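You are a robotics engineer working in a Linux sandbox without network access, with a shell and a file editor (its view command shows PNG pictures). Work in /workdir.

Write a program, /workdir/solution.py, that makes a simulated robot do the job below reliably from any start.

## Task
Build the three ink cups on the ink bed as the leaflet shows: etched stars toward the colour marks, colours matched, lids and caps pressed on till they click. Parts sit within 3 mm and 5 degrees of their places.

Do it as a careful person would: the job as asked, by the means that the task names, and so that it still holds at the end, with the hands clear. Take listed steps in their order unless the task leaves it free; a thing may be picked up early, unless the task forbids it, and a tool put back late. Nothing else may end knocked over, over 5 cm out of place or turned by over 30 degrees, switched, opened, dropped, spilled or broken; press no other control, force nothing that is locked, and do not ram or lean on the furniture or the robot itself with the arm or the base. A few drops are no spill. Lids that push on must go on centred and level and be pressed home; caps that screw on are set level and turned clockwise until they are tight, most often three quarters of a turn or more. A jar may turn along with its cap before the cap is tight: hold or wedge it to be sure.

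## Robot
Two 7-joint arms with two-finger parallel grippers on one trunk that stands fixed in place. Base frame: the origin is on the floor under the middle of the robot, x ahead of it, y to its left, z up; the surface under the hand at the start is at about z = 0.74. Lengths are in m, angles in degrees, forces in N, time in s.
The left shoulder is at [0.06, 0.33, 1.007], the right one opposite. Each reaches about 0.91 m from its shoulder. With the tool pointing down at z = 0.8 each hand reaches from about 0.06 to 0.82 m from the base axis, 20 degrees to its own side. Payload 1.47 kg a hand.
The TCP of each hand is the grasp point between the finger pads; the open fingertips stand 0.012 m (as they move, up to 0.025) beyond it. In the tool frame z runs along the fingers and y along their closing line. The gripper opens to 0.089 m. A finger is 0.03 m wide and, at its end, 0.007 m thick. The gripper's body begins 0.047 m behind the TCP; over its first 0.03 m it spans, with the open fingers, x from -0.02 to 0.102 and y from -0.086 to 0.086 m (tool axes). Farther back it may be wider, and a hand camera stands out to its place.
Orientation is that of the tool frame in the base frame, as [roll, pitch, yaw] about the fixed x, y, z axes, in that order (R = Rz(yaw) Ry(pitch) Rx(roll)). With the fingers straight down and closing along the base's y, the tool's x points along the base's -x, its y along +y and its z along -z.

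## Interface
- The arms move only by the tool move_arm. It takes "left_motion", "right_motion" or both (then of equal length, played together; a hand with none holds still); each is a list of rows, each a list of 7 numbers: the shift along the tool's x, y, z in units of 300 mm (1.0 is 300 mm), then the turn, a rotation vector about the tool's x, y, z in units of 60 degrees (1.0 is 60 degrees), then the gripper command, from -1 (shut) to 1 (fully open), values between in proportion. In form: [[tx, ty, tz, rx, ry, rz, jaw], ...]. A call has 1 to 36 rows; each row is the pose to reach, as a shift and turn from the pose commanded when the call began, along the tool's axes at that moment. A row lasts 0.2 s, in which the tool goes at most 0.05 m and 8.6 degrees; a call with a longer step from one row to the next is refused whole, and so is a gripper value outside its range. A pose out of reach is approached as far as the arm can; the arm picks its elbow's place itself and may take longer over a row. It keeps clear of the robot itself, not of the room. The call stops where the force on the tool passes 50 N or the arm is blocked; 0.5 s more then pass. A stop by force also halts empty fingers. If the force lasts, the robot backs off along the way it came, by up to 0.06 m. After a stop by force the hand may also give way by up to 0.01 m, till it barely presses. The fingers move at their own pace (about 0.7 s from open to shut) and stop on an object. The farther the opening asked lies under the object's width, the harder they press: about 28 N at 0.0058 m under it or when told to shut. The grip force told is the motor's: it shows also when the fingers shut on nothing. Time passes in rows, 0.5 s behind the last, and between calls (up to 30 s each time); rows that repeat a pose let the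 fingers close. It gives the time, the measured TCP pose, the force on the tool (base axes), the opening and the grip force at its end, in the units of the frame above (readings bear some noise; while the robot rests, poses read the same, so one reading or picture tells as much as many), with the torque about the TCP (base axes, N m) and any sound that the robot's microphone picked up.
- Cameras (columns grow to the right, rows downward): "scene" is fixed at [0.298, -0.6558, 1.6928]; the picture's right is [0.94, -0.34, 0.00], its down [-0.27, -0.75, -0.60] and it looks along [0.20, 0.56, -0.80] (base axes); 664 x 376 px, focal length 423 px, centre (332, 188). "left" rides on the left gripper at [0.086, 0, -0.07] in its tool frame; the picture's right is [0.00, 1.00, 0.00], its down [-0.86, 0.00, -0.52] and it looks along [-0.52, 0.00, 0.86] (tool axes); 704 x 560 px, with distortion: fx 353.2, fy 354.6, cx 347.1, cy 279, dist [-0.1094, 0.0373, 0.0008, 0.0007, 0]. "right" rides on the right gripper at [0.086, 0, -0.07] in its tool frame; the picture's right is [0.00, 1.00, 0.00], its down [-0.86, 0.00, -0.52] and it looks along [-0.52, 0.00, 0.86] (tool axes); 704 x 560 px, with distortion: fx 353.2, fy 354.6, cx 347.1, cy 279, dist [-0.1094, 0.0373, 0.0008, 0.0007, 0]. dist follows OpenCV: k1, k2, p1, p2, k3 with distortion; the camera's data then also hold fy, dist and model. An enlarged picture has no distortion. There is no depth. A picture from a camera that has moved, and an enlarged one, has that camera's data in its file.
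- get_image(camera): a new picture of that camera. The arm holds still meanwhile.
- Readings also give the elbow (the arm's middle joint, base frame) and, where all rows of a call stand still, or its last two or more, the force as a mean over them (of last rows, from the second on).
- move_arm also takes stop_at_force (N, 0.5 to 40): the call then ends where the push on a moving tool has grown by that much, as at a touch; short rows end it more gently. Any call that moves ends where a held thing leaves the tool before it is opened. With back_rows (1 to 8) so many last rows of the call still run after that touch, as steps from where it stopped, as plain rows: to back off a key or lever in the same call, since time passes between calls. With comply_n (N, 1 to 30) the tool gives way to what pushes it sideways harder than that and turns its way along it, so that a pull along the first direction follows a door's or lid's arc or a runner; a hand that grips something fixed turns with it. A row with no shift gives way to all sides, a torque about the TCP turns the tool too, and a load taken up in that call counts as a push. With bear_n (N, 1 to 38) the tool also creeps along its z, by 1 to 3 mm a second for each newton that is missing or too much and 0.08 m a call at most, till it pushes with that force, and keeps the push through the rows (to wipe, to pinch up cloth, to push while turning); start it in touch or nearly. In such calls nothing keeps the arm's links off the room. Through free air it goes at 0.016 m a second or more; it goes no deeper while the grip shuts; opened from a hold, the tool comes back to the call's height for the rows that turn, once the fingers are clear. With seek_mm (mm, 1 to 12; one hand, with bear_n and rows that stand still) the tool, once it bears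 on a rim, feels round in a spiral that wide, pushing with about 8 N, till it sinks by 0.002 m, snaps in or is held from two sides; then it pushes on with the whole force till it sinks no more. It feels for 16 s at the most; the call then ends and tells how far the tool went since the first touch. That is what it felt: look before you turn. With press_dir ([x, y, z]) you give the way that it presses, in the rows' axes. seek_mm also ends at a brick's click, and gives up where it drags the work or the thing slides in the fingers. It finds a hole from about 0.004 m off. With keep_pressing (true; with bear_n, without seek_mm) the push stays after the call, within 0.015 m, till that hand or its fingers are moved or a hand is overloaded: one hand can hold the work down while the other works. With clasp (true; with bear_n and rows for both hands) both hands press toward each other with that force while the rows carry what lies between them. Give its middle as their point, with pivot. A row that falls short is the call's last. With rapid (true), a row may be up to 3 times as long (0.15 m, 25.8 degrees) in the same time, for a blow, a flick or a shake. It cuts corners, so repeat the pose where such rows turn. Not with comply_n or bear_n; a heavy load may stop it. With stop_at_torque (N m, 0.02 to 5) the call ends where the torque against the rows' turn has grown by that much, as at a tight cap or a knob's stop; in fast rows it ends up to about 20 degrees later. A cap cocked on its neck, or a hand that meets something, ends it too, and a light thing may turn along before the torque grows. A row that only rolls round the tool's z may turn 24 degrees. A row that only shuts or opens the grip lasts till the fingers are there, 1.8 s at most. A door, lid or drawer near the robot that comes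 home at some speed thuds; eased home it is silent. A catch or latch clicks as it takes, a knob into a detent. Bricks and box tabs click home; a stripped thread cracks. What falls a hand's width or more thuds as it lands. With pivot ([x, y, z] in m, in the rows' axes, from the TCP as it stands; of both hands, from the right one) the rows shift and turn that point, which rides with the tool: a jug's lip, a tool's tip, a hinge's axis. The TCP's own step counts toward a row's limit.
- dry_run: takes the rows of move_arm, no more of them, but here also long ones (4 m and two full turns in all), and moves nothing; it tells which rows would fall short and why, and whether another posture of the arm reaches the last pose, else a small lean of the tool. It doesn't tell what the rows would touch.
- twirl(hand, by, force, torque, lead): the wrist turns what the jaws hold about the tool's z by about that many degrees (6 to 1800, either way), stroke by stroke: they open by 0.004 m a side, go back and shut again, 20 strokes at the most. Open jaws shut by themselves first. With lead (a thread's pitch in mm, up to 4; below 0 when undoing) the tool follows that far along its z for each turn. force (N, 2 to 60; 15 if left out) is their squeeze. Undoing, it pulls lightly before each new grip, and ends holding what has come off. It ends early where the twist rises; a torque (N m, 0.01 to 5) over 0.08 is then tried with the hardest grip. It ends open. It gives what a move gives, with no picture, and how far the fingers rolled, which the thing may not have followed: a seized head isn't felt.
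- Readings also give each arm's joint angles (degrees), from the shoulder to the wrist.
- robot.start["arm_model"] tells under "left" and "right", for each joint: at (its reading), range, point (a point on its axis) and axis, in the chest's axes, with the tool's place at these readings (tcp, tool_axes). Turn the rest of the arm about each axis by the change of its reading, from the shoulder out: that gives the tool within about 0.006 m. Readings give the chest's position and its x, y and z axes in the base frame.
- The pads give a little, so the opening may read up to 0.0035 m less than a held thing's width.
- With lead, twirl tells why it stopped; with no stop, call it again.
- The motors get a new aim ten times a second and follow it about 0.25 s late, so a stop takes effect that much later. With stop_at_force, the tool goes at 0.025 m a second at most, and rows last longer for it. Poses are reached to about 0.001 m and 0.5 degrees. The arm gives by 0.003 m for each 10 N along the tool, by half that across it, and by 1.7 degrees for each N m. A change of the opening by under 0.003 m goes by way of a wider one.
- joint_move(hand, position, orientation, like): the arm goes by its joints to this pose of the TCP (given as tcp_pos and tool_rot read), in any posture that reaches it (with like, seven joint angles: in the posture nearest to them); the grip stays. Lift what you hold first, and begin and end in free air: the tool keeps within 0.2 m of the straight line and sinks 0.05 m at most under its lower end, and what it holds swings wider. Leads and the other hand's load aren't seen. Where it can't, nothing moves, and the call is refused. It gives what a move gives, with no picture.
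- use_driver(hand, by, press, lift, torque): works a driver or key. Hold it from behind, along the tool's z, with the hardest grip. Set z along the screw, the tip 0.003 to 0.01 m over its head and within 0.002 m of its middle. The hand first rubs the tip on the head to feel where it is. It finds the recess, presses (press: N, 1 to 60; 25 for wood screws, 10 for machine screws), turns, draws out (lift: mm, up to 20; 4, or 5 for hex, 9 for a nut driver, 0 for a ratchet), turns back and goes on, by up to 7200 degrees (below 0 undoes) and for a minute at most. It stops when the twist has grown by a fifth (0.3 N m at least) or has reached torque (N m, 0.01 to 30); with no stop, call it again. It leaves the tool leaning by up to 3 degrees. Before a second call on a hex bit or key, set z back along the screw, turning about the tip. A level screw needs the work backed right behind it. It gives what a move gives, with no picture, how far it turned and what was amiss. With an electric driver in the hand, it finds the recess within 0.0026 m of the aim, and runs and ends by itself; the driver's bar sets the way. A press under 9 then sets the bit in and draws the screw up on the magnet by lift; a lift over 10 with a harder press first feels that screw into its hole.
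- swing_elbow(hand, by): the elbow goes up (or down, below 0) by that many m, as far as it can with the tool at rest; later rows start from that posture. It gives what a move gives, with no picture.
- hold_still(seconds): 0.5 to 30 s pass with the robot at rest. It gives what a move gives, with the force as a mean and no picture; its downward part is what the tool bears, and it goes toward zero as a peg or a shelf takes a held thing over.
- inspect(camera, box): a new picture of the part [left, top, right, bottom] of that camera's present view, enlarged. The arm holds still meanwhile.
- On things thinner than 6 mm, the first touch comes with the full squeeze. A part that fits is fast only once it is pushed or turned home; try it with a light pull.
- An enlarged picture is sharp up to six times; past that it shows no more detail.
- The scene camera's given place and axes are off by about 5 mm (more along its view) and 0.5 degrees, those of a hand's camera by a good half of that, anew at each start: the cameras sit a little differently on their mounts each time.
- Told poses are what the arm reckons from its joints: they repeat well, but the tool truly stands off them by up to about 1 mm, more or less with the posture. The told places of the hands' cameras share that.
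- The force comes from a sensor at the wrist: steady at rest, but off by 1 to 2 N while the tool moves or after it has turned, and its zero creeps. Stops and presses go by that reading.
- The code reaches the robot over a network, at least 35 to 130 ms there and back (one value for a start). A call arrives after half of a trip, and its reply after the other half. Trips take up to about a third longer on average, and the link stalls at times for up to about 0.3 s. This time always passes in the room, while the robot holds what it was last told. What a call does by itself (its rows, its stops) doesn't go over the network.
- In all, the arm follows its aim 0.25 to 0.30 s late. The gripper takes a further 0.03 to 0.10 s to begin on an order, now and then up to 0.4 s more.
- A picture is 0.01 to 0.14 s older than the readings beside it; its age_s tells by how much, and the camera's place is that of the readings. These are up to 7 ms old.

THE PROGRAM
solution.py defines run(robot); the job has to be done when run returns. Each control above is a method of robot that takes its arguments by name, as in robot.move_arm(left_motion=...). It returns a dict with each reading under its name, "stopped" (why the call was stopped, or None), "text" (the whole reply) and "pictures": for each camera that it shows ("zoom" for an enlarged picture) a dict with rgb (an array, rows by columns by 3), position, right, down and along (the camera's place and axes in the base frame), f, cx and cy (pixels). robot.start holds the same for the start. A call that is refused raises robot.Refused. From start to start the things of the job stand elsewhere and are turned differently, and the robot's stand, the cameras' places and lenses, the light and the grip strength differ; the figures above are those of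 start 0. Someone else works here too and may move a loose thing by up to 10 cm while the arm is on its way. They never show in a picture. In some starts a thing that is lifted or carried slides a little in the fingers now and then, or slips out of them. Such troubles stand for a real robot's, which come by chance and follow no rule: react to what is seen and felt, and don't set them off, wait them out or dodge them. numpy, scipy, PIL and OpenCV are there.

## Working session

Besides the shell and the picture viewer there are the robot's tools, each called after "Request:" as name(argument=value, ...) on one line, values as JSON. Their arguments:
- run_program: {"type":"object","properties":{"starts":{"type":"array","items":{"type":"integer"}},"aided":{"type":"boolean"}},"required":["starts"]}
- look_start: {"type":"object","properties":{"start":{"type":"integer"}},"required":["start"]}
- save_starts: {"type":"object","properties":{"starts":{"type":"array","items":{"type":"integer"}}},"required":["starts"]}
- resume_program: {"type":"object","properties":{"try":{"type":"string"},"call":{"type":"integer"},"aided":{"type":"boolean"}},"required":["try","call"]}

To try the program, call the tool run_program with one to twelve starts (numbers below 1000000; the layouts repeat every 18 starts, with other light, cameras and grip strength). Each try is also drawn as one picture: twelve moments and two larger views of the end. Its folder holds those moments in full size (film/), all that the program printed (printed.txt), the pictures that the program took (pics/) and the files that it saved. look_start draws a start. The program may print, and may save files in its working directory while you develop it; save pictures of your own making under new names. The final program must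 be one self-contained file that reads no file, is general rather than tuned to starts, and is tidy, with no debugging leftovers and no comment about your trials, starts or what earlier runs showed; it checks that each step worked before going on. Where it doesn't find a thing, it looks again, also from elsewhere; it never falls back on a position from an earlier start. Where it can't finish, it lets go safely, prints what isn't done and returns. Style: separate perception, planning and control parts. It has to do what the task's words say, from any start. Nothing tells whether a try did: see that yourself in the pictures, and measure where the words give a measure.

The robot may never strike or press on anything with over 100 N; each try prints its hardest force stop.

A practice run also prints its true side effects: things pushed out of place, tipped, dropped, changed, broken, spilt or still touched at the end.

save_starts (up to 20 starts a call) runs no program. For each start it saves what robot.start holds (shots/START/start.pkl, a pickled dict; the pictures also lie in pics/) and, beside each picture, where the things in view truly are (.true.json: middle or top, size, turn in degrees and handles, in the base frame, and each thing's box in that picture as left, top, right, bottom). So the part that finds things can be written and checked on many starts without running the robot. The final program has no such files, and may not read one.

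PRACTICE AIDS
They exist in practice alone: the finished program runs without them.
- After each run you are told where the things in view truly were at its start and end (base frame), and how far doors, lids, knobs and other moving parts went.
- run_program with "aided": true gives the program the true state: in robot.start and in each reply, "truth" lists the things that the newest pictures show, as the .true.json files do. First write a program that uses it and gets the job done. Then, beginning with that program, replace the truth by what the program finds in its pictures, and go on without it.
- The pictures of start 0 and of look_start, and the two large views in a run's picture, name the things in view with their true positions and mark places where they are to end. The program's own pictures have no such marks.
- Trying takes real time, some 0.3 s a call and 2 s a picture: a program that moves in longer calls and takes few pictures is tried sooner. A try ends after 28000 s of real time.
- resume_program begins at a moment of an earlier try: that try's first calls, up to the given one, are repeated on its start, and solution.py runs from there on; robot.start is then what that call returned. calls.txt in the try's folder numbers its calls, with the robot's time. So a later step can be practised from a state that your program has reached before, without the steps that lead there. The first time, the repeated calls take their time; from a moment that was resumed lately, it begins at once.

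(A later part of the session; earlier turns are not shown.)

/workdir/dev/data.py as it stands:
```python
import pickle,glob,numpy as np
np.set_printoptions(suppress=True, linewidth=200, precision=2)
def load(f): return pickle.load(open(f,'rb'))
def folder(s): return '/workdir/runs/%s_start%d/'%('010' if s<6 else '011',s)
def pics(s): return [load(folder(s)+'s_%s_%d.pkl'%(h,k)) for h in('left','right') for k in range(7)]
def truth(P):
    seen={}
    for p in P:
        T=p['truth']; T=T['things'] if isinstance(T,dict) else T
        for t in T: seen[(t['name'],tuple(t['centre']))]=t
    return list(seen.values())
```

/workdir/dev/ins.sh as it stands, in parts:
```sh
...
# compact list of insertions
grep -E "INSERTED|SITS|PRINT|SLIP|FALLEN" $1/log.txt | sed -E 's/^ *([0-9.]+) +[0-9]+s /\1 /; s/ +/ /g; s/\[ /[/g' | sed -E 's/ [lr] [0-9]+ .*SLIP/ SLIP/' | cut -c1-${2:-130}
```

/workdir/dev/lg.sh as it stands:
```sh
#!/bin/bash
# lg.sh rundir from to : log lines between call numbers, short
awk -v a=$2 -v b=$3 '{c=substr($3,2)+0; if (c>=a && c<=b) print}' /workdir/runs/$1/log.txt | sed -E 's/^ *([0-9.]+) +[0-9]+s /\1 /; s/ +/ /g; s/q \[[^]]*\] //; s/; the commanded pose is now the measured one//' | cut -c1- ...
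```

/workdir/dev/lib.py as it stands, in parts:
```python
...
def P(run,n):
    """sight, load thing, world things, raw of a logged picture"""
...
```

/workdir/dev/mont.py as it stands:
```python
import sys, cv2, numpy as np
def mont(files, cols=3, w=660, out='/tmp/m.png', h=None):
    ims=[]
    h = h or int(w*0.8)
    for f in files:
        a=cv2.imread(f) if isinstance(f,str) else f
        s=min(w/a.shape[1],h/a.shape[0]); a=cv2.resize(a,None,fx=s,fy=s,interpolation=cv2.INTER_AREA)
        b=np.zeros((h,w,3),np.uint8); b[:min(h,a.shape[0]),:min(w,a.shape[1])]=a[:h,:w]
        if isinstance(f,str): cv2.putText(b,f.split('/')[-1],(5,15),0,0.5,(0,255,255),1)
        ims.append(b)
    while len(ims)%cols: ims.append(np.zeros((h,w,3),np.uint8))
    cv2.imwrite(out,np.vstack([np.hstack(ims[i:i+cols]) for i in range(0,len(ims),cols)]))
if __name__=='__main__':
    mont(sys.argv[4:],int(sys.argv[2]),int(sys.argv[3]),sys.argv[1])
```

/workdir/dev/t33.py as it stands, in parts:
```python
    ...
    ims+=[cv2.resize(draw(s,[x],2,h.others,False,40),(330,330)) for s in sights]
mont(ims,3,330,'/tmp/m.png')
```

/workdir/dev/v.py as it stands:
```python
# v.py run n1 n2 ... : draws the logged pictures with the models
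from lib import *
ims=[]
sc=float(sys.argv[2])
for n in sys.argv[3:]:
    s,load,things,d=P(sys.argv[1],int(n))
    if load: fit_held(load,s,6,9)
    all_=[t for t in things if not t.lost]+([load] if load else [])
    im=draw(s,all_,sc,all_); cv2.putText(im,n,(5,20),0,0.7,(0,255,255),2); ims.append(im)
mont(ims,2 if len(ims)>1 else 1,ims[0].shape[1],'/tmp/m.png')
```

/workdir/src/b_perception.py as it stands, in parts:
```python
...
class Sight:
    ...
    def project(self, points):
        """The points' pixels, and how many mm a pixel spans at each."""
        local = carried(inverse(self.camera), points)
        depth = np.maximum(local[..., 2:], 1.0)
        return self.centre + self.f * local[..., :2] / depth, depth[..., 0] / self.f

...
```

```bash
cd /workdir; for s in 26 28 29 32 34; do echo == $s; grep -E "FORCED|SLIP|FIND|PRINT" runs/028_start$s/log.txt | sed -E 's/^ *([0-9.]+) +[0-9]+s /\1 /; s/ +/ /g' | cut -c1-170 | tail -14; done
```

```text
== 26
240.7 c110 FORCED [ 775.9 -155. 851.2 94.3 0.1 -11.8] 4 None
242.1 c111 r 4 [ 775.9 -155. 851.1 94.3 0.1 -11.8] dev [ 0. 0. -0.1] w0.0 F [-0.5 -0.1 -0.2] q [ 12 54 4 59 -6 56 -77] e1138 dt1.4 SLIP frame [([0.789, -0.184, 0.75], 0)]
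242.1 c111 PRINT Trying again: the frame slipped out of the fingers.
254.8 c117 FIND frame from [ 747.7 -156.9 822.1] at [ 788.6 -185.2 749.4] slant 0 score 0.90 15s [([789, -184, 750], 0)]
281.9 c123 FIND core from [551.1 -57.4 766.4] at [ 502.7 -130.9 766.4] slant 0 score 0.69 7s [([366, -388, 767], 0), ([503, -129, 767], 0), ([539, -482, 767], 0)]
607.8 c268 FORCED [ 649.8 -203.7 895.2 15.7 0. 0. ] 17 None
609.1 c269 r 4 [ 649.8 -203.7 895.3 15.7 0. 0. ] dev [0. 0. 0.1] w0.0 F [ 0. 0.1 -0.2] q [12 29 0 89 0 62 -4] e1237 dt1.3 SLIP core [([0.619, -0.213, 0.78], 62), ([0.669,
609.1 c269 PRINT Trying again: the core slipped out of the fingers.
619.5 c275 FIND core from [ 649.5 -203.8 854.9] LOST 112s [([619, -213, 780], 62), ([669, -15, 801], 0), ([667, -101, 801], 0)]
666.3 c283 FIND core from [ 649.5 -203.8 854.9] LOST 69s [([619, -213, 780], 62), ([669, -15, 801], 0), ([667, -101, 801], 0)]
732.6 c311 FIND core from [ 649.5 -203.8 854.9] LOST 332s [([619, -213, 780], 62), ([669, -15, 801], 0), ([667, -101, 801], 0)]
732.6 c311 PRINT Stopped: the core was not found again.
764.6 c312 PRINT Not done: the core of the right cup, the lid of the left cup, the lid of the middle cup, the lid of the right cup, the cap of the left cup, the cap of th
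== 28
1414.5 c584 PRINT Trying again: the hand fell short of its goal.
1415.3 c585 PRINT Trying again: the hand fell short of its goal.
1416.1 c586 PRINT Trying again: the hand fell short of its goal.
1416.9 c587 PRINT Trying again: the hand fell short of its goal.
1417.7 c588 PRINT Trying again: the hand fell short of its goal.
1418.5 c589 PRINT Trying again: the hand fell short of its goal.
1419.3 c590 PRINT Trying again: the hand fell short of its goal.
1420.1 c591 PRINT Trying again: the hand fell short of its goal.
1420.9 c592 PRINT Trying again: the hand fell short of its goal.
1421.7 c593 PRINT Trying again: the hand fell short of its goal.
1422.5 c594 PRINT Trying again: the hand fell short of its goal.
1423.2 c595 PRINT Trying again: the hand fell short of its goal.
1423.2 c595 PRINT Stopped: too many tries have failed.
1425.6 c598 PRINT Not done: the cap of the right cup.
== 29
1013.4 c343 FIND frame from [775.5 -10.2 757.9] at [775.4 -9.8 757.2] slant 14 score 0.60 16s [([771, -9, 742], 166)]
1041.5 c349 PRINT Trying again: the fingers did not shut on the frame.
1056.5 c356 FIND frame from [775.1 -9.8 758. ] at [775.5 -9.4 757.8] slant 14 score 0.57 16s [([771, -9, 742], 166)]
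1087.4 c362 PRINT Trying again: the fingers did not shut on the frame.
1100.8 c369 FIND frame from [777.1 -10.2 759. ] at [775.4 -9.9 757.4] slant 14 score 0.59 16s [([771, -9, 742], 166)]
1128.7 c375 PRINT Trying again: the fingers did not shut on the frame.
1143.5 c382 FIND frame from [775.6 -9.4 757.3] at [775.6 -10. 757.6] slant 15 score 0.58 16s [([771, -9, 742], 166)]
1179.7 c390 PRINT Trying again: the fingers did not shut on the frame.
1194.6 c397 FIND frame from [775.6 -10.2 758.1] at [775.4 -9.9 757.1] slant 14 score 0.62 17s [([771, -9, 742], 166)]
1229.9 c405 PRINT Trying again: the fingers did not shut on the frame.
1243.0 c412 FIND frame from [775.5 -10.1 757.4] at [780.7 -8.9 757.4] slant 14 score 0.59 94s [([776, -9, 742], 166)]
1290.0 c420 PRINT Trying again: the fingers did not shut on the frame.
1290.0 c420 PRINT Stopped: too many tries have failed.
1295.1 c421 PRINT Not done: the frame, the ring of the left cup, the ring of the middle cup, the ring of the right cup, the barrel of the left cup, the barrel of the midd
== 32
232.5 c107 FORCED [729. -31.9 858.9 88.4 10.2 -6. ] 5 None
233.9 c108 r 4 [729. -31.9 858.9 88.4 10.2 -6. ] dev [0. 0. 0.] w0.0 F [-0.1 0.4 0.1] q [ 18 55 8 55 0 61 -67] e1132 dt1.4 SLIP frame [([0.79, 0.001, 0.75], 0)]
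233.9 c108 PRINT Trying again: the frame slipped out of the fingers.
245.8 c114 FIND frame from [699. -7. 829.1] at [789.7 0.1 749.8] slant 0 score 0.87 14s [([790, 1, 750], 0)]
275.9 c120 FORCED [706.9 -56.3 886.7 89.9 10.2 -0.1] 9 None
277.3 c121 r 4 [706.9 -56.3 886.7 89.9 10.2 -0.1] dev [0. 0. 0.] w0.0 F [0.2 0.6 0.2] q [ 14 52 12 55 0 70 -69] e1147 dt1.4 SLIP frame [([0.741, -0.007, 0.776], 90)]
277.3 c121 PRINT Trying again: the frame slipped out of the fingers.
289.0 c127 FIND frame from [673.5 -12.1 862. ] LOST 150s [([741, -7, 776], 90)]
335.9 c135 FIND frame from [673.5 -12.1 862. ] LOST 210s [([741, -7, 776], 90)]
401.6 c163 FIND frame from [673.5 -12.1 862. ] LOST 1133s [([741, -7, 776], 90)]
401.6 c163 PRINT Stopped: the frame was not found again.
434.0 c164 PRINT Not done: the frame, the ring of the left cup, the ring of the middle cup, the ring of the right cup, the barrel of the left cup, the barrel of the middl
== 34
326.8 c135 PRINT Trying again: the frame slipped out of the fingers.
338.8 c141 FIND frame from [ 672.9 -110.1 860.9] LOST 207s [([772, -109, 742], 166)]
386.1 c149 FIND frame from [ 672.9 -110.1 860.9] at [777.5 -20.2 757.1] slant 14 score 0.43 209s [([772, -109, 742], 166)]
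429.7 c155 PRINT Trying again: the fingers did not shut on the frame.
443.2 c162 FIND frame from [777.9 -20.7 757. ] at [ 778.5 -109.6 760.3] slant 166 score 0.78 34s [([774, -110, 742], 166)]
479.8 c170 FORCED [640.4 221.5 806.3 -10. 20.2 0.3] 8 None
481.2 c171 l 4 [640.4 221.5 806.3 -10. 20.3 0.3] dev [0. 0. 0.] w0.0 F [-1.6 0.3 6.4] q [ 30 27 -19 118 24 16 -16] e1244 dt1.4 SLIP barrel [([0.447, 0.078, 0.761], 0), ([
481.2 c171 PRINT Trying again: the yellow barrel slipped out of the fingers.
492.9 c178 FIND yellow barrel from [641.2 221.5 778.8] at [668.7 218.1 760.7] slant 0 score 0.64 17s [([447, 78, 761], 0), ([606, 410, 761], 0), ([669, 218, 761], 0)]
512.2 c184 FIND frame from [ 778.5 -109.6 760.3] LOST 218s [([774, -110, 742], 166)]
559.5 c192 FIND frame from [ 778.5 -109.6 760.3] LOST 173s [([774, -110, 742], 166)]
626.2 c218 FIND frame from [ 778.5 -109.6 760.3] LOST 811s [([774, -110, 742], 166)]
626.2 c218 PRINT Stopped: the frame was not found again.
658.3 c219 PRINT Not done: the frame, the ring of the left cup, the ring of the middle cup, the ring of the right cup, the barrel of the left cup, the barrel of the middl
```

```bash
cd /workdir/dev; grep -E "picture|FORCED|take|held" ../runs/028_start32/log.txt | sed -E 's/ +/ /g' | cut -c1-200 | sed -n '26,60p'; grep -E "picture|FORCED|take|held" ../runs/028_start29/log.txt | sed -E 's/ +/ /g' | cut -c1-200 | sed -n '26,56p'
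```

```text
 152.1 191s c71 picture 22
 162.1 202s c76 picture 23
 162.1 202s c76 held plate True 0.93 [-0.4 0. -0.1 -0. -0.1 0. ]
 180.0 220s c81 l 3 {'bear_n': 7, 'seek_mm': 3} [649.6 -0.5 780. -0.7 1.2 0.6] dev [-1.2 0.9 -3.9] w56.0 F [ 2.7 -1.3 -1.8] q [ 19 54 17 69 -17 59 37] e1138 dt11.2 STOP ['the left tool went since the 
 182.4 224s c84 picture 24
 182.4 224s c84 take plate [462.5 445.8 739.8] left cost 1.2 pick [462.5 445.8 763.9 -18.5 -0. 0. ] put [650.5 87.3 779.9 -0. 0. 0. ] the plate of the left cup slant 0 -> 0 w56
 186.1 227s c86 picture 25
 197.1 242s c91 picture 26
 197.1 242s c91 held plate True 0.91 [ 0.2 0.1 -0. -0. 0.2 0.2]
 210.9 264s c96 l 3 {'bear_n': 7, 'seek_mm': 3} [651.5 87.2 780.3 0.3 -2.3 0.8] dev [ 0.6 0.4 -4. ] w56.0 F [ 1.7 0.8 -2. ] q [15 48 11 78 -9 57 28] e1166 dt7.2 STOP ['the left tool went since the fir
 213.3 270s c99 picture 27
 213.3 271s c99 take frame [773. 2.9 739.8] right cost 4.5 pick [794.9 -23.8 772.9 83.9 10. -24. ] put [706.7 -25. 801.8 90. 10. -0. ] the frame slant 0 -> 0 w5
 222.3 283s c103 picture 28
 232.5 299s c107 FORCED [729. -31.9 858.9 88.4 10.2 -6. ] 5 None
 237.1 306s c110 picture 29
 240.5 311s c112 picture 30
 245.8 319s c114 picture 31
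 245.8 332s c114 take frame [789.7 0.1 739.8] right cost 5.6 pick [811.3 -45.8 772.9 86.1 10. -24. ] put [706.7 -45. 801.8 90. 10. -0. ] the frame slant 0 -> 0 w5
 265.2 351s c116 picture 32
 275.9 368s c120 FORCED [706.9 -56.3 886.7 89.9 10.2 -0.1] 9 None
 280.5 374s c123 picture 33
 283.6 378s c125 picture 34
 289.0 385s c127 picture 35
 325.6 565s c129 picture 36
 329.1 569s c131 picture 37
 332.4 573s c133 picture 38
 335.9 578s c135 picture 39
 372.1 807s c139 picture 40
 375.0 811s c141 picture 41
 378.1 814s c143 picture 42
 380.6 816s c145 picture 43
 382.8 819s c147 picture 44
 384.9 822s c149 picture 45
 390.2 827s c153 picture 46
 392.3 830s c155 picture 47
 158.6 193s c73 picture 24
 158.6 193s c73 held plate True 0.83 [-0.7 -0.1 0. -0. -0.2 -0.1]
 175.2 210s c78 l 3 {'bear_n': 7, 'seek_mm': 3} [ 648.2 -88.1 781.6 -180.2 -17.1 0.2] dev [ 0.7 0.1 -3.7] w56.0 F [ 2.1 -2. -2.3] q [ 24 56 21 71 -38 46 -121] e1132 dt9.8 STOP ['the left tool went sin
 177.6 214s c81 picture 25
 177.6 215s c81 take plate [767.2 484.8 738.9] left cost 6.1 pick [773.9 479. 765.3 -41.2 10. -0. ] put [ 641.1 -0. 781.3 -180. 10. -0. ] the plate of the middle cup slant 0 -> 0 w56
 183.7 221s c83 picture 26
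 196.4 238s c88 picture 27
 196.4 238s c88 held plate True 0.92 [-0.7 -0.1 0.1 0. -0.3 -0.2]
 206.1 249s c95 picture 28
 206.1 249s c95 take plate [889.3 270.4 738.9] left cost 8.9 pick [885.6 269.8 767.7 8.6 35. -0. ] put [646.3 88. 783.7 -0. 35. 0. ] the plate of the left cup slant 0 -> 0 w56
 212.7 257s c97 picture 29
 223.6 277s c102 picture 30
 223.6 277s c102 held plate True 0.88 [ 1.3 0.1 0.6 -0.1 -0.7 0.3]
 231.0 291s c108 picture 31
 231.0 291s c108 take frame [786.1 -78.8 738.9] right cost 4.5 pick [814.7 -98.2 772.1 100.4 10. -24. ] put [706.3 -24.3 801. 90. 10. 0. ] the frame slant 0 -> 0 w5
 241.2 306s c112 picture 32
 252.3 321s c116 FORCED [706.2 -34.6 886.5 90.2 10.3 -0.1] 10 None
 257.0 330s c119 picture 33
 260.4 335s c121 picture 34
 265.7 343s c123 picture 35
 265.7 489s c123 take frame [671.9 -8.5 780.1] right cost 2.1 pick [703.2 -32.2 811.1 89.5 9.8 -6.3] put [706.3 -23.5 796.7 90. 10. 0. ] the frame slant 0 -> 0 w5
 300.9 518s c125 picture 36
 309.6 527s c129 FORCED [706.5 -34.4 882. 89.7 9.8 -0.1] 4 None
 315.5 535s c133 picture 37
 318.8 540s c135 picture 38
 324.2 546s c137 picture 39
 360.8 774s c139 picture 40
 364.4 777s c141 picture 41
 367.8 780s c143 picture 42
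 371.4 784s c145 picture 43
 408.1 1009s c149 picture 44
```

```bash
cd /workdir/dev; cat lib.py | head -60; python3 - <<'E'
from lib import *
ims=[]
for run,n in (('028_start32',32),('028_start32',33),('028_start32',34),('028_start29',33),('028_start29',37),('028_start29',38)):
    s,load,things,d=P(run,n)
    im=np.clip(s.image,0,255).astype(np.uint8)[...,::-1].copy(); cv2.putText(im,f'{run} {n}',(5,20),0,0.7,(0,255,255),2); ims.append(im)
mont(ims,3,620,'/tmp/m.png')
E
```

```text
import sys,glob; sys.path.insert(0,'/workdir/dev')
for _f in sorted(glob.glob('/workdir/src/[a-y]_*.py')): exec(compile(open(_f).read(),_f,'exec'),globals())
from data import *
from mont import mont
import time
def eye_of(p):
    h=p['hand']; r=p['rep']; T=pose_of(np.array(r[h+'_tcp_pos'])*1000,Rotation.from_euler('xyz',r[h+'_tool_rot'],degrees=True).as_matrix())
    return Eye(inverse(T)@camera_pose(p))
def sights_of(P,eyes=None):
    eyes={} if eyes is None else eyes
    for h in {p['hand'] for p in P}-set(eyes):
        Q=[p for p in P if p['hand']==h]; eyes[h]=eye_of(Q[0]); eyes[h].adjust(Q)
    return [Sight(p,eyes[p['hand']],p['rep'][p['hand']+'_grip_width']*1000) for p in P],eyes
def draw(s,things,scale=1,others=(),mask=True,crop=None):
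    im=cv2.resize(np.clip(s.image,0,255).astype(np.uint8)[:,:,::-1],None,fx=scale,fy=scale,interpolation=cv2.INTER_CUBIC)
    if mask: cv2.drawContours(im,cv2.findContours(cv2.resize(s.clear,None,fx=scale,fy=scale,interpolation=0),cv2.RETR_LIST,cv2.CHAIN_APPROX_SIMPLE)[0],-1,(255,0,255),1)
    U=[]
    for t in things:
        tr=Trace(s,t,others)
        if not len(tr.edges): continue
        u=(tr.lay(t.pose)[1]+0.5)*scale-0.5; w=tr.match(t.pose,0.4)[3]; U.append(u)
        for a,b in zip(u,w): cv2.circle(im,tuple(int(x*16) for x in a),14,(0,255,0) if b>0.3 else (0,0,255),-1,cv2.LINE_AA,4)
        if crop is None: cv2.putText(im,'%s %.2f'%(t,t.score),tuple(int(x) for x in u.min(0)),0,0.45,(0,255,255),1)
    if crop is not None and U:
        U=np.vstack(U); a=np.maximum(U.min(0)-crop,0).astype(int); b=(U.max(0)+crop).astype(int); im=im[a[1]:b[1],a[0]:b[0]].copy()
        cv2.putText(im,'%.2f'%things[0].score,(2,14),0,0.5,(0,255,255),1)
    return im

import pickle
SH={s.name:s for s in (BED,PLATE,FRAME,LEAFLET,RING,BARREL,CORE,LID,CAP)}
def rundir(r):
    return r if '/' in str(r) else sorted(glob.glob('/workdir/runs/%s*'%r))[0]
def P(run,n):
    """sight, load thing, world things, raw of a logged picture"""
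    d=pickle.load(open('%s/p%03d.pkl'%(rundir(run),n),'rb')); d['rgb']=cv2.imdecode(d['rgb'],1)
    e=Eye(d['eye']['told_mount']); e.__dict__.update(d['eye'])
    s=Sight(d,e,d['width'])
    things=[Thing(SH[t[0]],t[1],t[2],1.0,t[3],t[4]) for t in d['things'] or []]
    load=d['load'] and Thing(SH[d['load'][0]],s.tool@d['load'][1])
    return s,load,things,d
```

View /tmp/m.png

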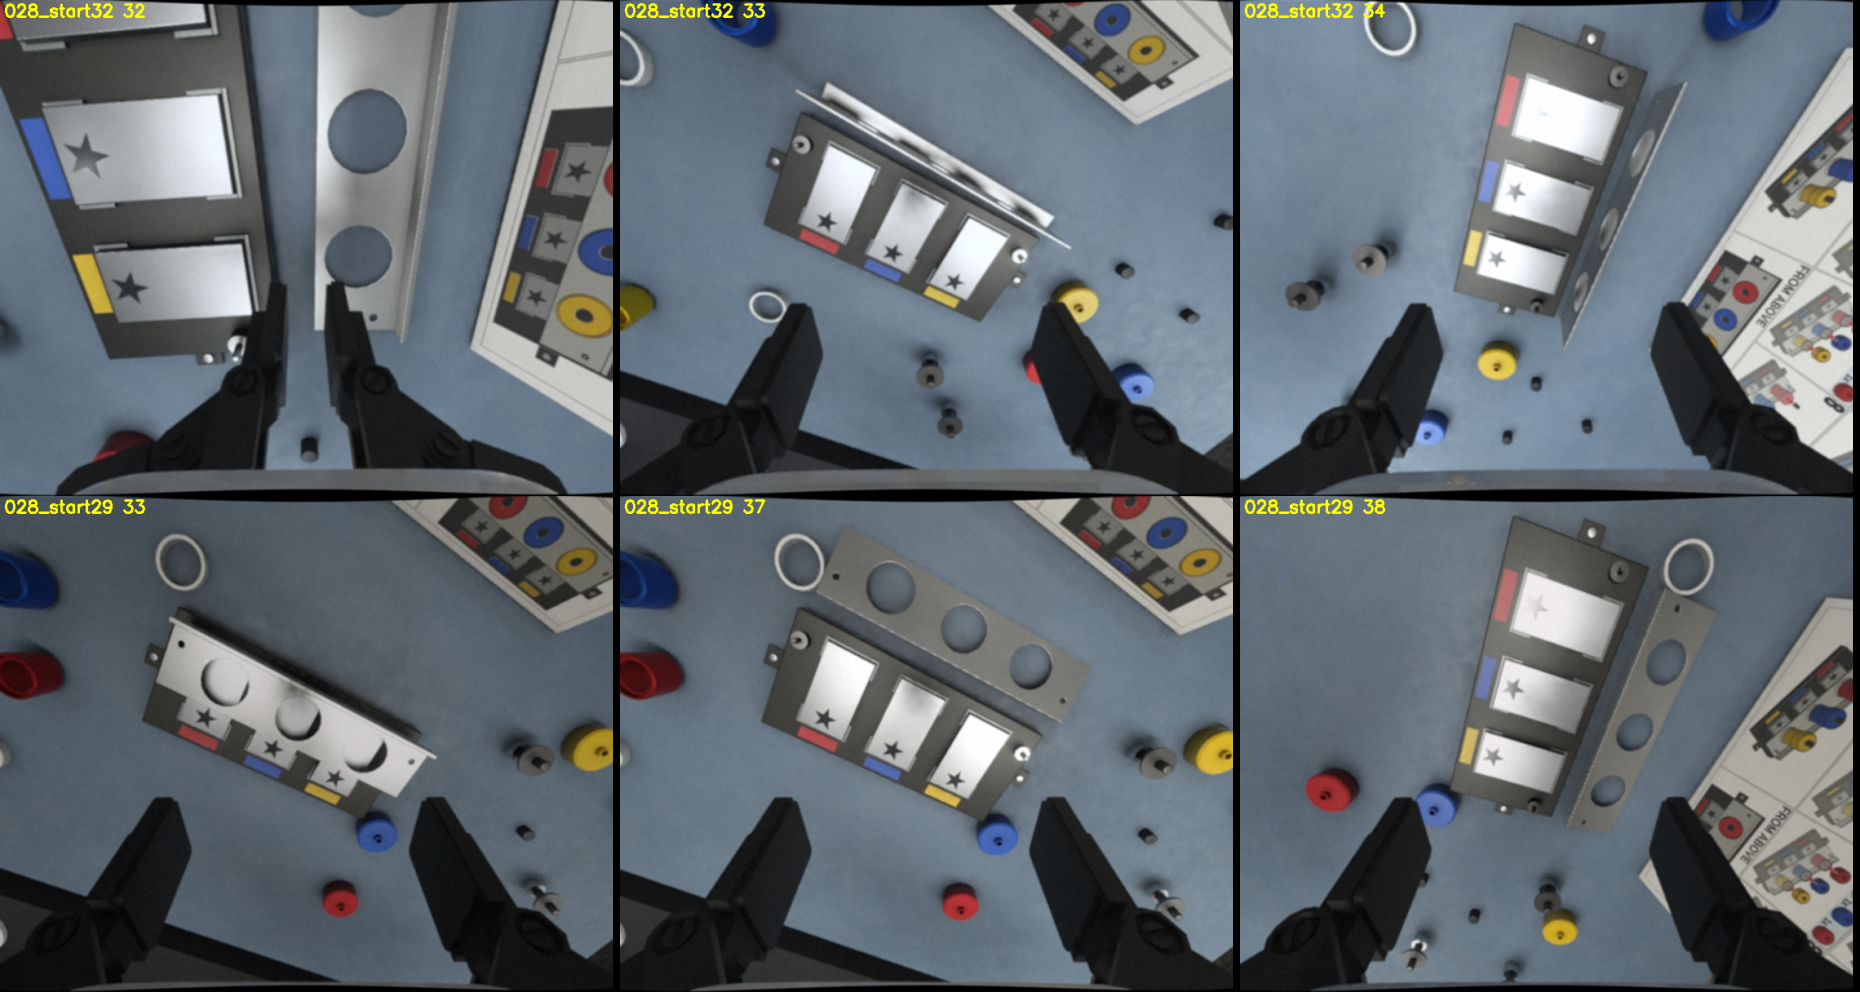

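```bash
cd /workdir/dev; grep -E "picture|FORCED|take|held|INSERT|PRINT|FIND|SITS|DRIFT" ../runs/028_start28/log.txt | sed -E 's/ +/ /g' | cut -c1-210 | awk '$1>1150' | head -60
```

```text
1155.3 1752s c503 picture 127
1164.8 1766s c508 picture 128
1164.8 1766s c508 held cap True 0.78 [ 0.6 0. 0.6 -0. -0.1 0. ]
1209.7 1848s c516 INSERTED cap False off [ 3.6 -3.5 2.5 -0.2 1.1 0.3] lean 0 dt 44.9
1212.4 1853s c519 picture 129
1212.4 1853s c519 held cap True 0.58 [-1.7 0. -1.4 0. -0.3 -0. ]
1257.7 1962s c527 INSERTED cap False off [ 1.8 4. 3.7 -0.1 1.1 -0.4] lean 0 dt 45.3
1260.4 1969s c530 picture 130
1260.4 1969s c530 held cap True 0.63 [-0.5 0. -0. -0. 0. -0. ]
1305.6 2102s c538 INSERTED cap False off [ 5.2 -2.7 3.4 0.1 1.3 0.2] lean 0 dt 45.2
1308.5 2110s c541 picture 131
1308.5 2110s c541 held cap True 0.56 [ 0. 0. -0.1 0. -0. -0. ]
1353.5 2190s c549 INSERTED cap False off [ 5.7 0.9 2.9 -0.1 1.1 0.6] lean 0 dt 45.0
1353.5 2190s c549 PRINT Trying again: the cap did not go home.
1358.5 2200s c552 picture 132
1358.5 2200s c552 held cap True 0.44 [-0.2 0. 0.6 0. -0.3 -0. ]
1362.9 2205s c555 take cap [ 560. -239.2 738.7] right cost 1.4 pick [ 560. -239.2 766.2 9.6 -0. -0. ] put [669.6 -87.3 859.2 36.7 -0. 0. ] the cap of the right cup slant 0 -> 0 w18
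1365.6 2208s c558 picture 133
1374.8 2216s c562 FORCED [ 615.6 -161.8 807.8 23.2 -0.1 0. ] 4 None
1376.2 2217s c563 PRINT Trying again: the cap slipped out of the fingers.
1378.4 2220s c565 picture 134
1381.6 2224s c567 picture 135
1387.0 2229s c569 picture 136
1387.0 2232s c569 FIND cap from [ 615.7 -161.8 787.8] at [ 581.7 -217.5 746.2] slant 180 score 0.64 3s []
1387.0 2233s c569 take cap [ 581.7 -217.5 753.7] right cost 8.3 pick [ 568.7 -221.3 767. 16.4 60. 0. ] put [ 534.5 -227.6 768.7 38.9 -22. 0. ] REST slant 180 -> 98 w18
1396.5 2240s c571 picture 137
1405.5 2250s c576 picture 138
1405.5 2251s c576 held cap True 0.54 [ 0.2 -0. 1.9 0. -0. 0. ]
1411.3 2256s c580 PRINT Trying again: the hand fell short of its goal.
1412.1 2256s c581 PRINT Trying again: the hand fell short of its goal.
1412.9 2257s c582 PRINT Trying again: the hand fell short of its goal.
1413.7 2257s c583 PRINT Trying again: the hand fell short of its goal.
1414.5 2258s c584 PRINT Trying again: the hand fell short of its goal.
1415.3 2259s c585 PRINT Trying again: the hand fell short of its goal.
1416.1 2260s c586 PRINT Trying again: the hand fell short of its goal.
1416.9 2261s c587 PRINT Trying again: the hand fell short of its goal.
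1417.7 2261s c588 PRINT Trying again: the hand fell short of its goal.
1418.5 2262s c589 PRINT Trying again: the hand fell short of its goal.
1419.3 2262s c590 PRINT Trying again: the hand fell short of its goal.
1420.1 2263s c591 PRINT Trying again: the hand fell short of its goal.
1420.9 2264s c592 PRINT Trying again: the hand fell short of its goal.
1421.7 2264s c593 PRINT Trying again: the hand fell short of its goal.
1422.5 2265s c594 PRINT Trying again: the hand fell short of its goal.
1423.2 2266s c595 PRINT Trying again: the hand fell short of its goal.
1423.2 2266s c595 PRINT Stopped: too many tries have failed.
1425.6 2268s c598 PRINT Not done: the cap of the right cup.
```

```bash
cd /workdir/dev; grep -E "picture|FORCED|take|held|INSERT|PRINT|FIND|SITS|DRIFT" ../runs/028_start28/log.txt | sed -E 's/ +/ /g' | cut -c1-230 | awk '$1>1000 && $1<1160' | head -60; ./lg.sh 028_start28 577 583 400
```

```text
1001.6 1543s c430 picture 109
1015.1 1560s c435 picture 110
1015.1 1560s c435 held yellow lid True 0.67 [ 1.8 -0. 0.4 0. -0.1 0. ]
1022.6 1571s c439 INSERTED lid True off [ 0.8 0.4 0.7 -0.1 0.1 0. ] lean 20 dt 7.5
1026.3 1576s c443 picture 111
1026.3 1576s c443 SITS yellow lid True [-1.4 -0.3 0. -0.1 0.2 0. ] score 0.65 2.0
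1026.3 1578s c443 take cap [ 763.8 -327.9 738.7] right cost 3.1 pick [ 760.1 -328.1 768.4 3.3 10. 0. ] put [666.5 86.4 861.4 36.7 10. 0. ] the cap of the left cup slant 0 -> 0 w18
1029.6 1581s c445 picture 112
1043.2 1596s c450 picture 113
1043.2 1596s c450 held cap True 0.71 [ 0.9 -0. 0.1 0. -0. 0. ]
1048.5 1602s c453 INSERTED cap True off [ 0.4 -0. 0.3 0.4 -0. -0.1] lean 10 dt 5.3
1048.5 1604s c454 picture 114
1048.5 1604s c454 DRIFT [-0.6 0.4 -0. ] [[670, 89, 824]]
1051.2 1608s c457 picture 115
1051.2 1608s c457 SITS cap True [-0.5 0.4 -2.1 2.8 -2.7 -0. ] score 0.74 2.0
1051.2 1609s c457 take cap [ 684.8 -344. 738.7] right cost 2.2 pick [ 681. -343.9 768.4 -1.2 10. 0. ] put [666.2 -1. 861.4 26.7 10. -0. ] the cap of the middle cup slant 0 -> 0 w18
1055.4 1613s c459 picture 116
1067.9 1626s c463 FORCED [604.2 -84.8 866.8 20.7 10. 0. ] 17 None
1069.3 1627s c464 PRINT Trying again: the cap slipped out of the fingers.
1071.1 1629s c466 picture 117
1074.4 1633s c468 picture 118
1079.7 1637s c470 picture 119
1079.7 1668s c470 FIND cap from [607. -83.7 845. ] at [ 557.2 -106.3 746.2] slant 0 score 0.59 31s []
1079.7 1672s c470 take cap [ 386.1 -350.1 738.7] right cost 3.0 pick [ 387.2 -353.7 768.4 107.2 10. -0. ] put [666.2 -1. 861.4 26.7 10. -0. ] the cap of the middle cup slant 0 -> 0 w18
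1099.7 1682s c472 picture 120
1112.6 1701s c477 picture 121
1112.6 1701s c477 held cap True 0.77 [-0. 0. 0. -0. -0. -0.]
1117.9 1708s c480 INSERTED cap True off [ 0.8 0.2 -0.3 0. 0.2 0.3] lean 10 dt 5.3
1117.9 1710s c481 picture 122
1117.9 1710s c481 DRIFT [-0. 1.3 -0. ] [[670, 2, 824]]
1118.9 1713s c483 picture 123
1118.9 1713s c483 DRIFT [-0.3 1. -0. ] [[670, 1, 824]]
1121.4 1717s c486 picture 124
1121.4 1717s c486 SITS cap True [-0.1 0.8 -1.7 3.1 -3.3 -0. ] score 0.77 2.0
1121.4 1721s c486 take cap [ 557.2 -106.3 738.7] right cost 11.6 pick [ 548.8 -106.4 769.8 0.8 42. -0. ] put [512.8 -83.5 769.8 30. 42. 0. ] REST slant 0 -> 0 w18
1131.2 1729s c490 picture 125
1138.3 1737s c495 picture 126
1138.3 1737s c495 held cap True 0.86 [ 0.9 -0. 0.7 0. 0.2 0. ]
1142.5 1742s c498 take cap [520.6 -79.5 738.7] right cost 1.4 pick [520.6 -79.5 766.2 25.6 -0. 0. ] put [669.6 -87.3 859.2 16.7 -0. -0. ] the cap of the right cup slant 0 -> 0 w18
1155.3 1752s c503 picture 127
1406.8 c577 r 3 [ 535.4 -227.1 782. 39.1 -22. -0.2] dev [ 0.4 0.2 -0.2] w17.6 F [-0.1 -0.7 0.5] e1031 dt1.3 
1408.9 c578 r 6 {'stop_at_force': 4.0} [ 534.9 -227.5 768.5 39. -22. -0.1] dev [-0.1 -0.2 2.3] w17.6 F [-0.1 0. 0.9] e1024 dt2.1 STOP 
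1409.9 c579 r 1 [ 534.9 -227.5 768.5 39.1 -22. 0.4] dev [-0.1 -0.3 0. ] w30.0 F [0. 0. 0.] e1023 dt1.0 
1411.3 c580 r 16 [ 534.8 -226.7 851.7 39.1 -21.9 0.4] dev [ 185.3 202.4 -148.2] w30.0 F [0. 0.2 0.3] e1070 dt1.4 ['right hand out of reach, approached as far as the arm can: row 3 (row 3: joint 5, 6 at its end (1 is at the shoulder); short by 0.032 m and 0.0 degrees)'] 
1411.3 c580 PRINT Trying again: the hand fell short of its goal.
1412.1 c581 r 12 [ 533.6 -227.2 859.6 39.1 -21.5 0.3] dev [ 183.4 201.7 -140.4] w30.0 F [-0.2 0. -0.1] e1081 dt0.8 ['right hand out of reach, approached as far as the arm can: row 1 (row 1: joint 5, 6 at its end (1 is at the shoulder); short by 0.028 m and 0.0 degrees)'] 
1412.1 c581 PRINT Trying again: the hand fell short of its goal.
1412.9 c582 r 12 [ 533.6 -227.6 863.2 39.1 -21.5 0.3] dev [ 183.4 201.3 -136.8] w30.0 F [-0.1 -0.1 0.1] e1082 dt0.8 ['right hand out of reach, approached as far as the arm can: row 1 (row 1: joint 5, 6 at its end (1 is at the shoulder); short by 0.032 m and 0.0 degrees)'] 
1412.9 c582 PRINT Trying again: the hand fell short of its goal.
1413.7 c583 r 12 [ 532.7 -227.8 865.5 39.1 -21.5 0.3] dev [ 182.5 201.1 -134.5] w30.0 F [-0.2 0.1 0.2] e1085 dt0.8 ['right hand out of reach, approached as far as the arm can: row 1 (row 1: joint 5, 6 at its end (1 is at the shoulder); short by 0.031 m and 0.0 degrees)'] 
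1413.7 c583 PRINT Trying again: the hand fell short of its goal.
```

```bash
cd /workdir/dev; python3 v.py 028_start28 0.9 124 125 126 127 128 129; ./lg.sh 028_start28 486 510 260 | grep -v picture
```

```text
1121.4 c486 seen cap [669.6 0.7 831.7] 0.69 0.0 [0.2 0.7]
1121.4 c486 SITS cap True [-0.1 0.8 -1.7 3.1 -3.3 -0. ] score 0.77 2.0
1121.4 c486 PLAN 4.1s
1121.4 c486 take cap [ 557.2 -106.3 738.7] right cost 11.6 pick [ 548.8 -106.4 769.8 0.8 42. -0. ] put [512.8 -83.5 769.8 30. 42. 0. ] REST slant 0 -> 0 w18
1127.2 c487 r 17 [ 348.9 -428.6 999.4 0. 10.3 0.1] dev [-1.4 0.3 -0.6] w30.0 F [0.2 0.4 0. ] e1109 dt5.8 
1129.6 c488 SWING r True [ 548.8 -106.4 940. 0.8 42. 0. ] dev [-0. 0. 0.5 -0. 0.2 -0.1] [ 54 -77 -46 145 -51 93 29] dt2.4 
1131.2 c489 r 5 [ 548.9 -106.4 854.8 0.9 42.2 -0.1] dev [ 0.1 0. -0. ] w30.0 F [ 0. 0.2 -0.3] e1283 dt1.6 
1131.2 c490 seen cap [ 557.2 -106.3 738.7] 0.50 -0.0 [-0.9 2.1]
1132.7 c491 r 4 [ 547.8 -104.1 795.1 0.9 42.2 -0.1] dev [-0.2 0.2 0.8] w30.0 F [ 0.2 0.3 -0.4] e1261 dt1.5 
1135.1 c492 r 9 {'stop_at_force': 4.0} [ 548.2 -104.3 769.6 0.9 42.2 -0.1] dev [ 0.2 -0. -0.2] w30.0 F [ 0. -0.1 0.1] e1249 dt2.4 
1136.0 c493 r 1 [ 548.3 -104.4 769.6 0.9 41.9 0.3] dev [ 0.3 -0.1 -0.2] w17.6 F [-0.1 0. 0.1] e1249 dt0.9 
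1138.3 c494 r 8 [512.5 -83.6 783. 29.7 42. 0.1] dev [-0.2 -0.1 0.5] w17.6 F [ 0. -0.1 0.1] e1253 dt2.3 
1138.3 c495 held cap True 0.86 [ 0.9 -0. 0.7 0. 0.2 0. ]
1139.6 c496 r 3 [512.3 -83.9 782.1 29.7 42. 0.1] dev [0.2 0. 0.6] w17.6 F [-0.1 0.2 0. ] e1252 dt1.3 
1141.5 c497 r 6 {'stop_at_force': 4.0} [512.8 -84.1 769.6 30.1 41.7 0.1] dev [ 0.7 -0.2 4.1] w17.6 F [-0.3 0.1 0.4] e1245 dt1.9 STOP 
1142.5 c498 r 1 [512.5 -84.5 769.5 30.1 41.7 0.1] dev [ 0.4 -0.6 -0.1] w30.0 F [0.2 0. 0.1] e1245 dt1.0 
1142.5 c498 PLAN 0.4s
1142.5 c498 take cap [520.6 -79.5 738.7] right cost 1.4 pick [520.6 -79.5 766.2 25.6 -0. 0. ] put [669.6 -87.3 859.2 16.7 -0. -0. ] the cap of the right cup slant 0 -> 0 w18
1147.6 c499 r 17 [ 350.5 -428.9 1000.7 0.3 9.9 0.1] dev [0.2 0. 0.7] w30.0 F [0.1 0.1 0.5] e1135 dt5.1 
1151.9 c500 SWING r True [ 350.2 -429. 1000. 0. 10. 0. ] dev [ 0. -0.5 0.1 0. 0.1 0.2] [-130 71 134 145 -47 88 25] dt4.3 
1153.7 c501 SWING r True [520.6 -79.5 940. 25.6 -0. 0. ] dev [-0.3 2.1 0.1 -0. -0.3 0. ] [-22 -42 0 150 4 64 -24] dt1.8 
1155.3 c502 r 5 [520.5 -79.5 851.4 25.5 0. -0.1] dev [-0.1 -0. 0.2] w30.0 F [ 0. -0.4 0.6] e1269 dt1.6 
1155.3 c503 seen cap [520.6 -79.5 738.7] 0.82 -0.0 [-1.7 -0.5]
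1156.8 c504 r 4 [518.9 -80.4 791. 25.5 0. -0.1] dev [-0. -0.4 0.4] w30.0 F [ 0. -0.4 0.6] e1253 dt1.5 
1159.2 c505 r 9 {'stop_at_force': 4.0} [518.6 -79.7 766.2 25.5 0. -0.1] dev [-0.3 0.3 0.1] w30.0 F [ 0. -0.1 0.2] e1244 dt2.4 
1160.3 c506 r 1 [518.4 -79.7 765.9 25.5 0. -0.1] dev [-0.5 0.3 -0.2] w17.6 F [-0.3 0. -0.1] e1244 dt1.1 
1164.8 c507 r 14 [669.8 -87.6 944.3 16.9 0. -0.1] dev [ 0.2 -0.2 0.1] w17.6 F [-0.2 -0.2 -0.1] e1198 dt4.5 
1164.8 c508 held cap True 0.78 [ 0.6 0. 0.6 -0. -0.1 0. ]
1164.8 c508 seat [-1.4 0. -0. -0. -0. 0.1]
1164.8 c508 insert [667.3 -87.6 859.6 16.7 0.1 -0. ]
1166.9 c509 r 6 [667.6 -87. 876.7 16.9 0. -0.1] dev [0.3 0.6 0.1] w17.6 F [ 0. 0.1 -0.3] e1192 dt2.1 
1168.1 c510 r 3 {'stop_at_force': 4.0} [666.9 -87.2 868.4 16.9 0. -0.1] dev [-0.4 0.4 -0.2] w17.6 F [ 0.2 -0.2 0.1] e1191 dt1.2 
```

View /tmp/m.png

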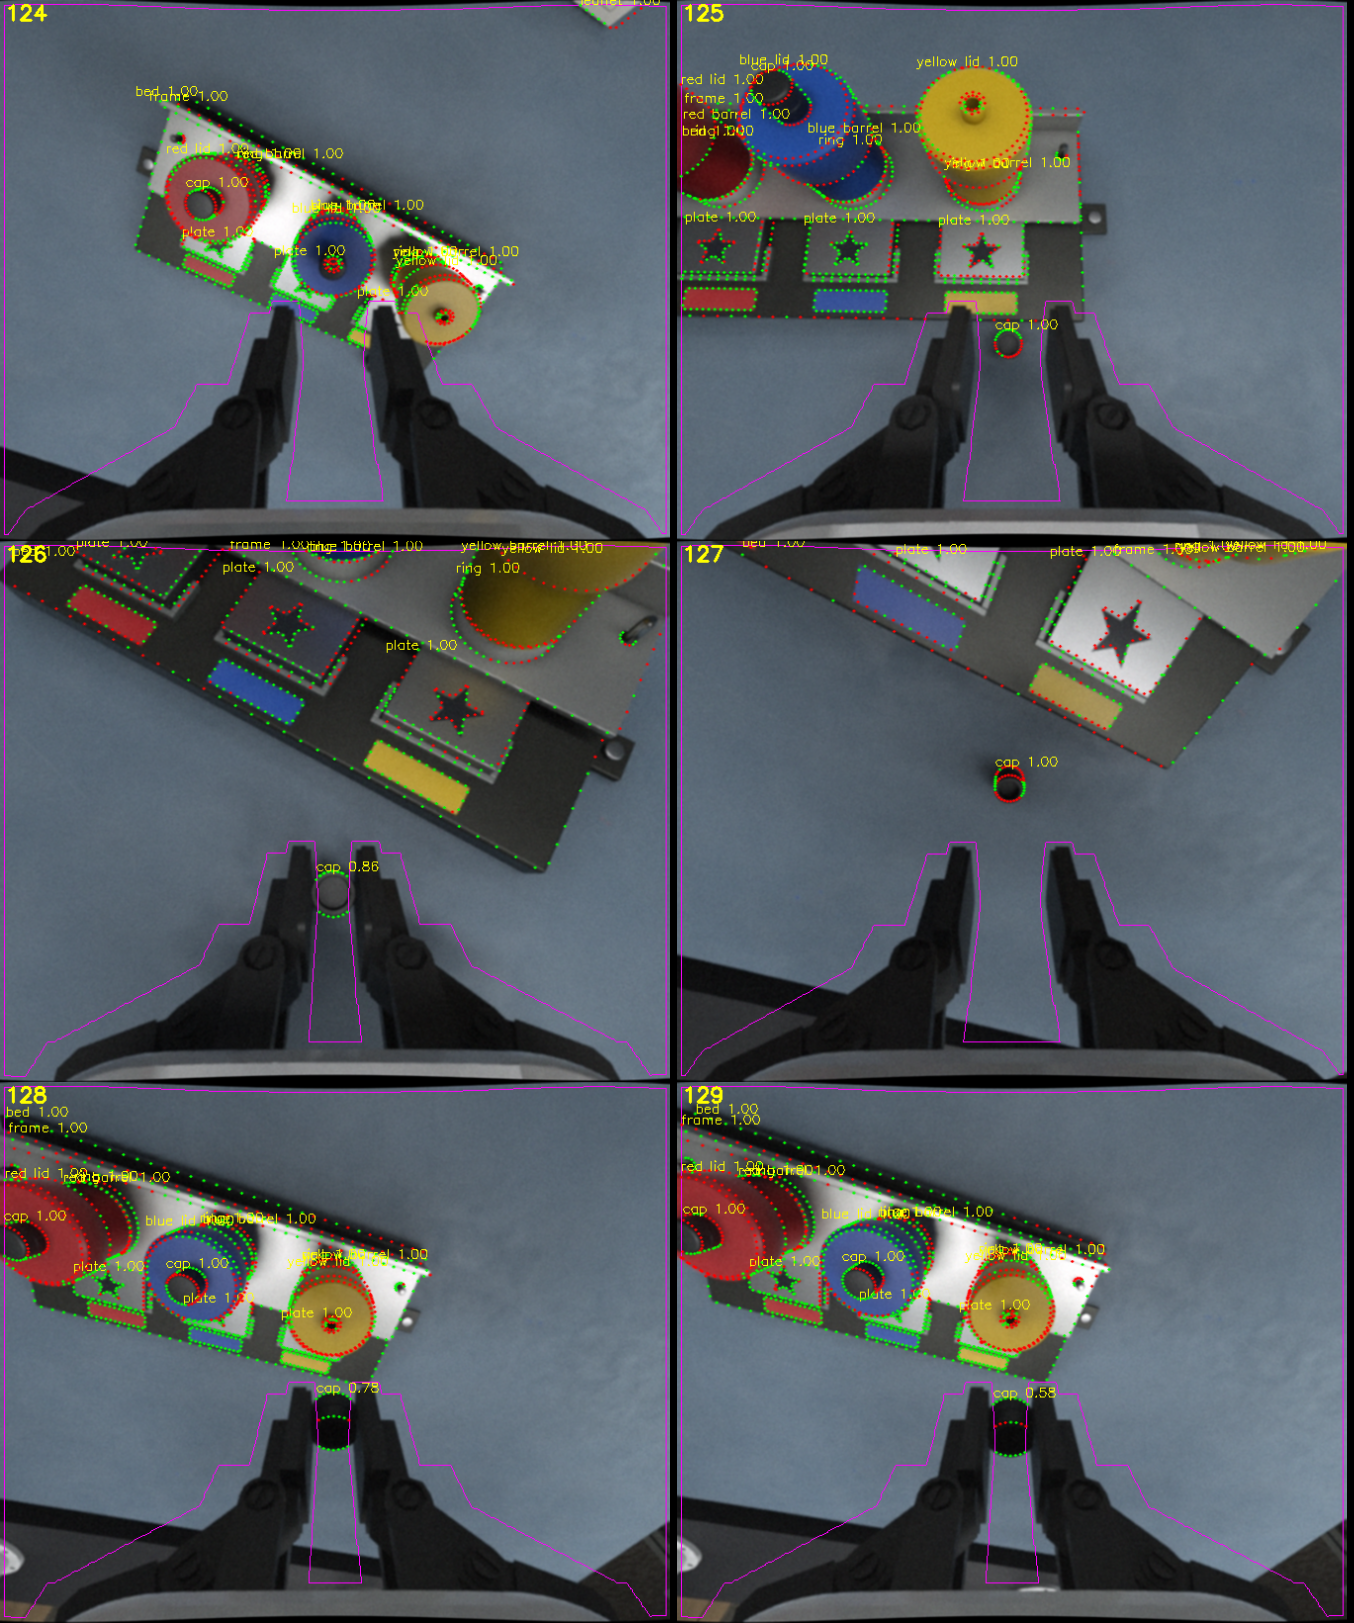

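```bash
cd /workdir/dev; python3 - <<'E'
from lib import *
ims=[]
def crop(run,n,p,lab):
    s,load,things,d=P(run,n)
    if p is None: p=load.middle
    u,sc=s.project(np.array([p],float)); u=u[0]; r=int(16/sc[0])
    im=cv2.getRectSubPix(s.image,(2*r,2*r),tuple(float(x) for x in u))
    im=cv2.resize(im,(260,260),interpolation=cv2.INTER_CUBIC); im=np.clip((np.maximum(im,0)/255)**0.6*330,0,255).astype(np.uint8)[...,::-1].copy()
    cv2.putText(im,f'{n} {lab} {1/sc[0]:.1f}px/mm',(3,15),0,0.5,(0,255,255),1); ims.append(im)
R='028_start28'
for n in (117,118,119,125): crop(R,n,(557,-105,747),'fell')
crop(R,126,None,'held'); crop(R,127,(519,-80,747),'set'); crop(R,128,None,'held')
for n in (134,135,136,137): crop(R,n,(581.7,-217.5,747),'180')
crop(R,138,None,'held')
crop(R,112,(763.8,-327.9,747),'up'); crop(R,116,(684.8,-344,747),'up'); crop(R,120,(386,-350,747),'up'); crop(R,113,None,'up'); crop(R,121,None,'up'); crop(R,133,(560,-239,747),'?')
mont(ims,6,260,'/tmp/m.png')
E
grep -n "inspect" *.py | head
```

```text
arm0.py:54:        rep = s.r.get_image(camera=cam) if box is None else s.r.inspect(camera=cam, box=box)
base.py:50:    z = robot.inspect(camera=A.h, box=box)['pictures']['zoom']
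base2.py:41:        pic = s.r.get_image(camera=s.h)['pictures'][s.h] if box is None else s.r.inspect(camera=s.h, box=box)['pictures']['zoom']
base3.py:50:        rep = s.r.get_image(camera=cam) if box is None else s.r.inspect(camera=cam, box=box)
```

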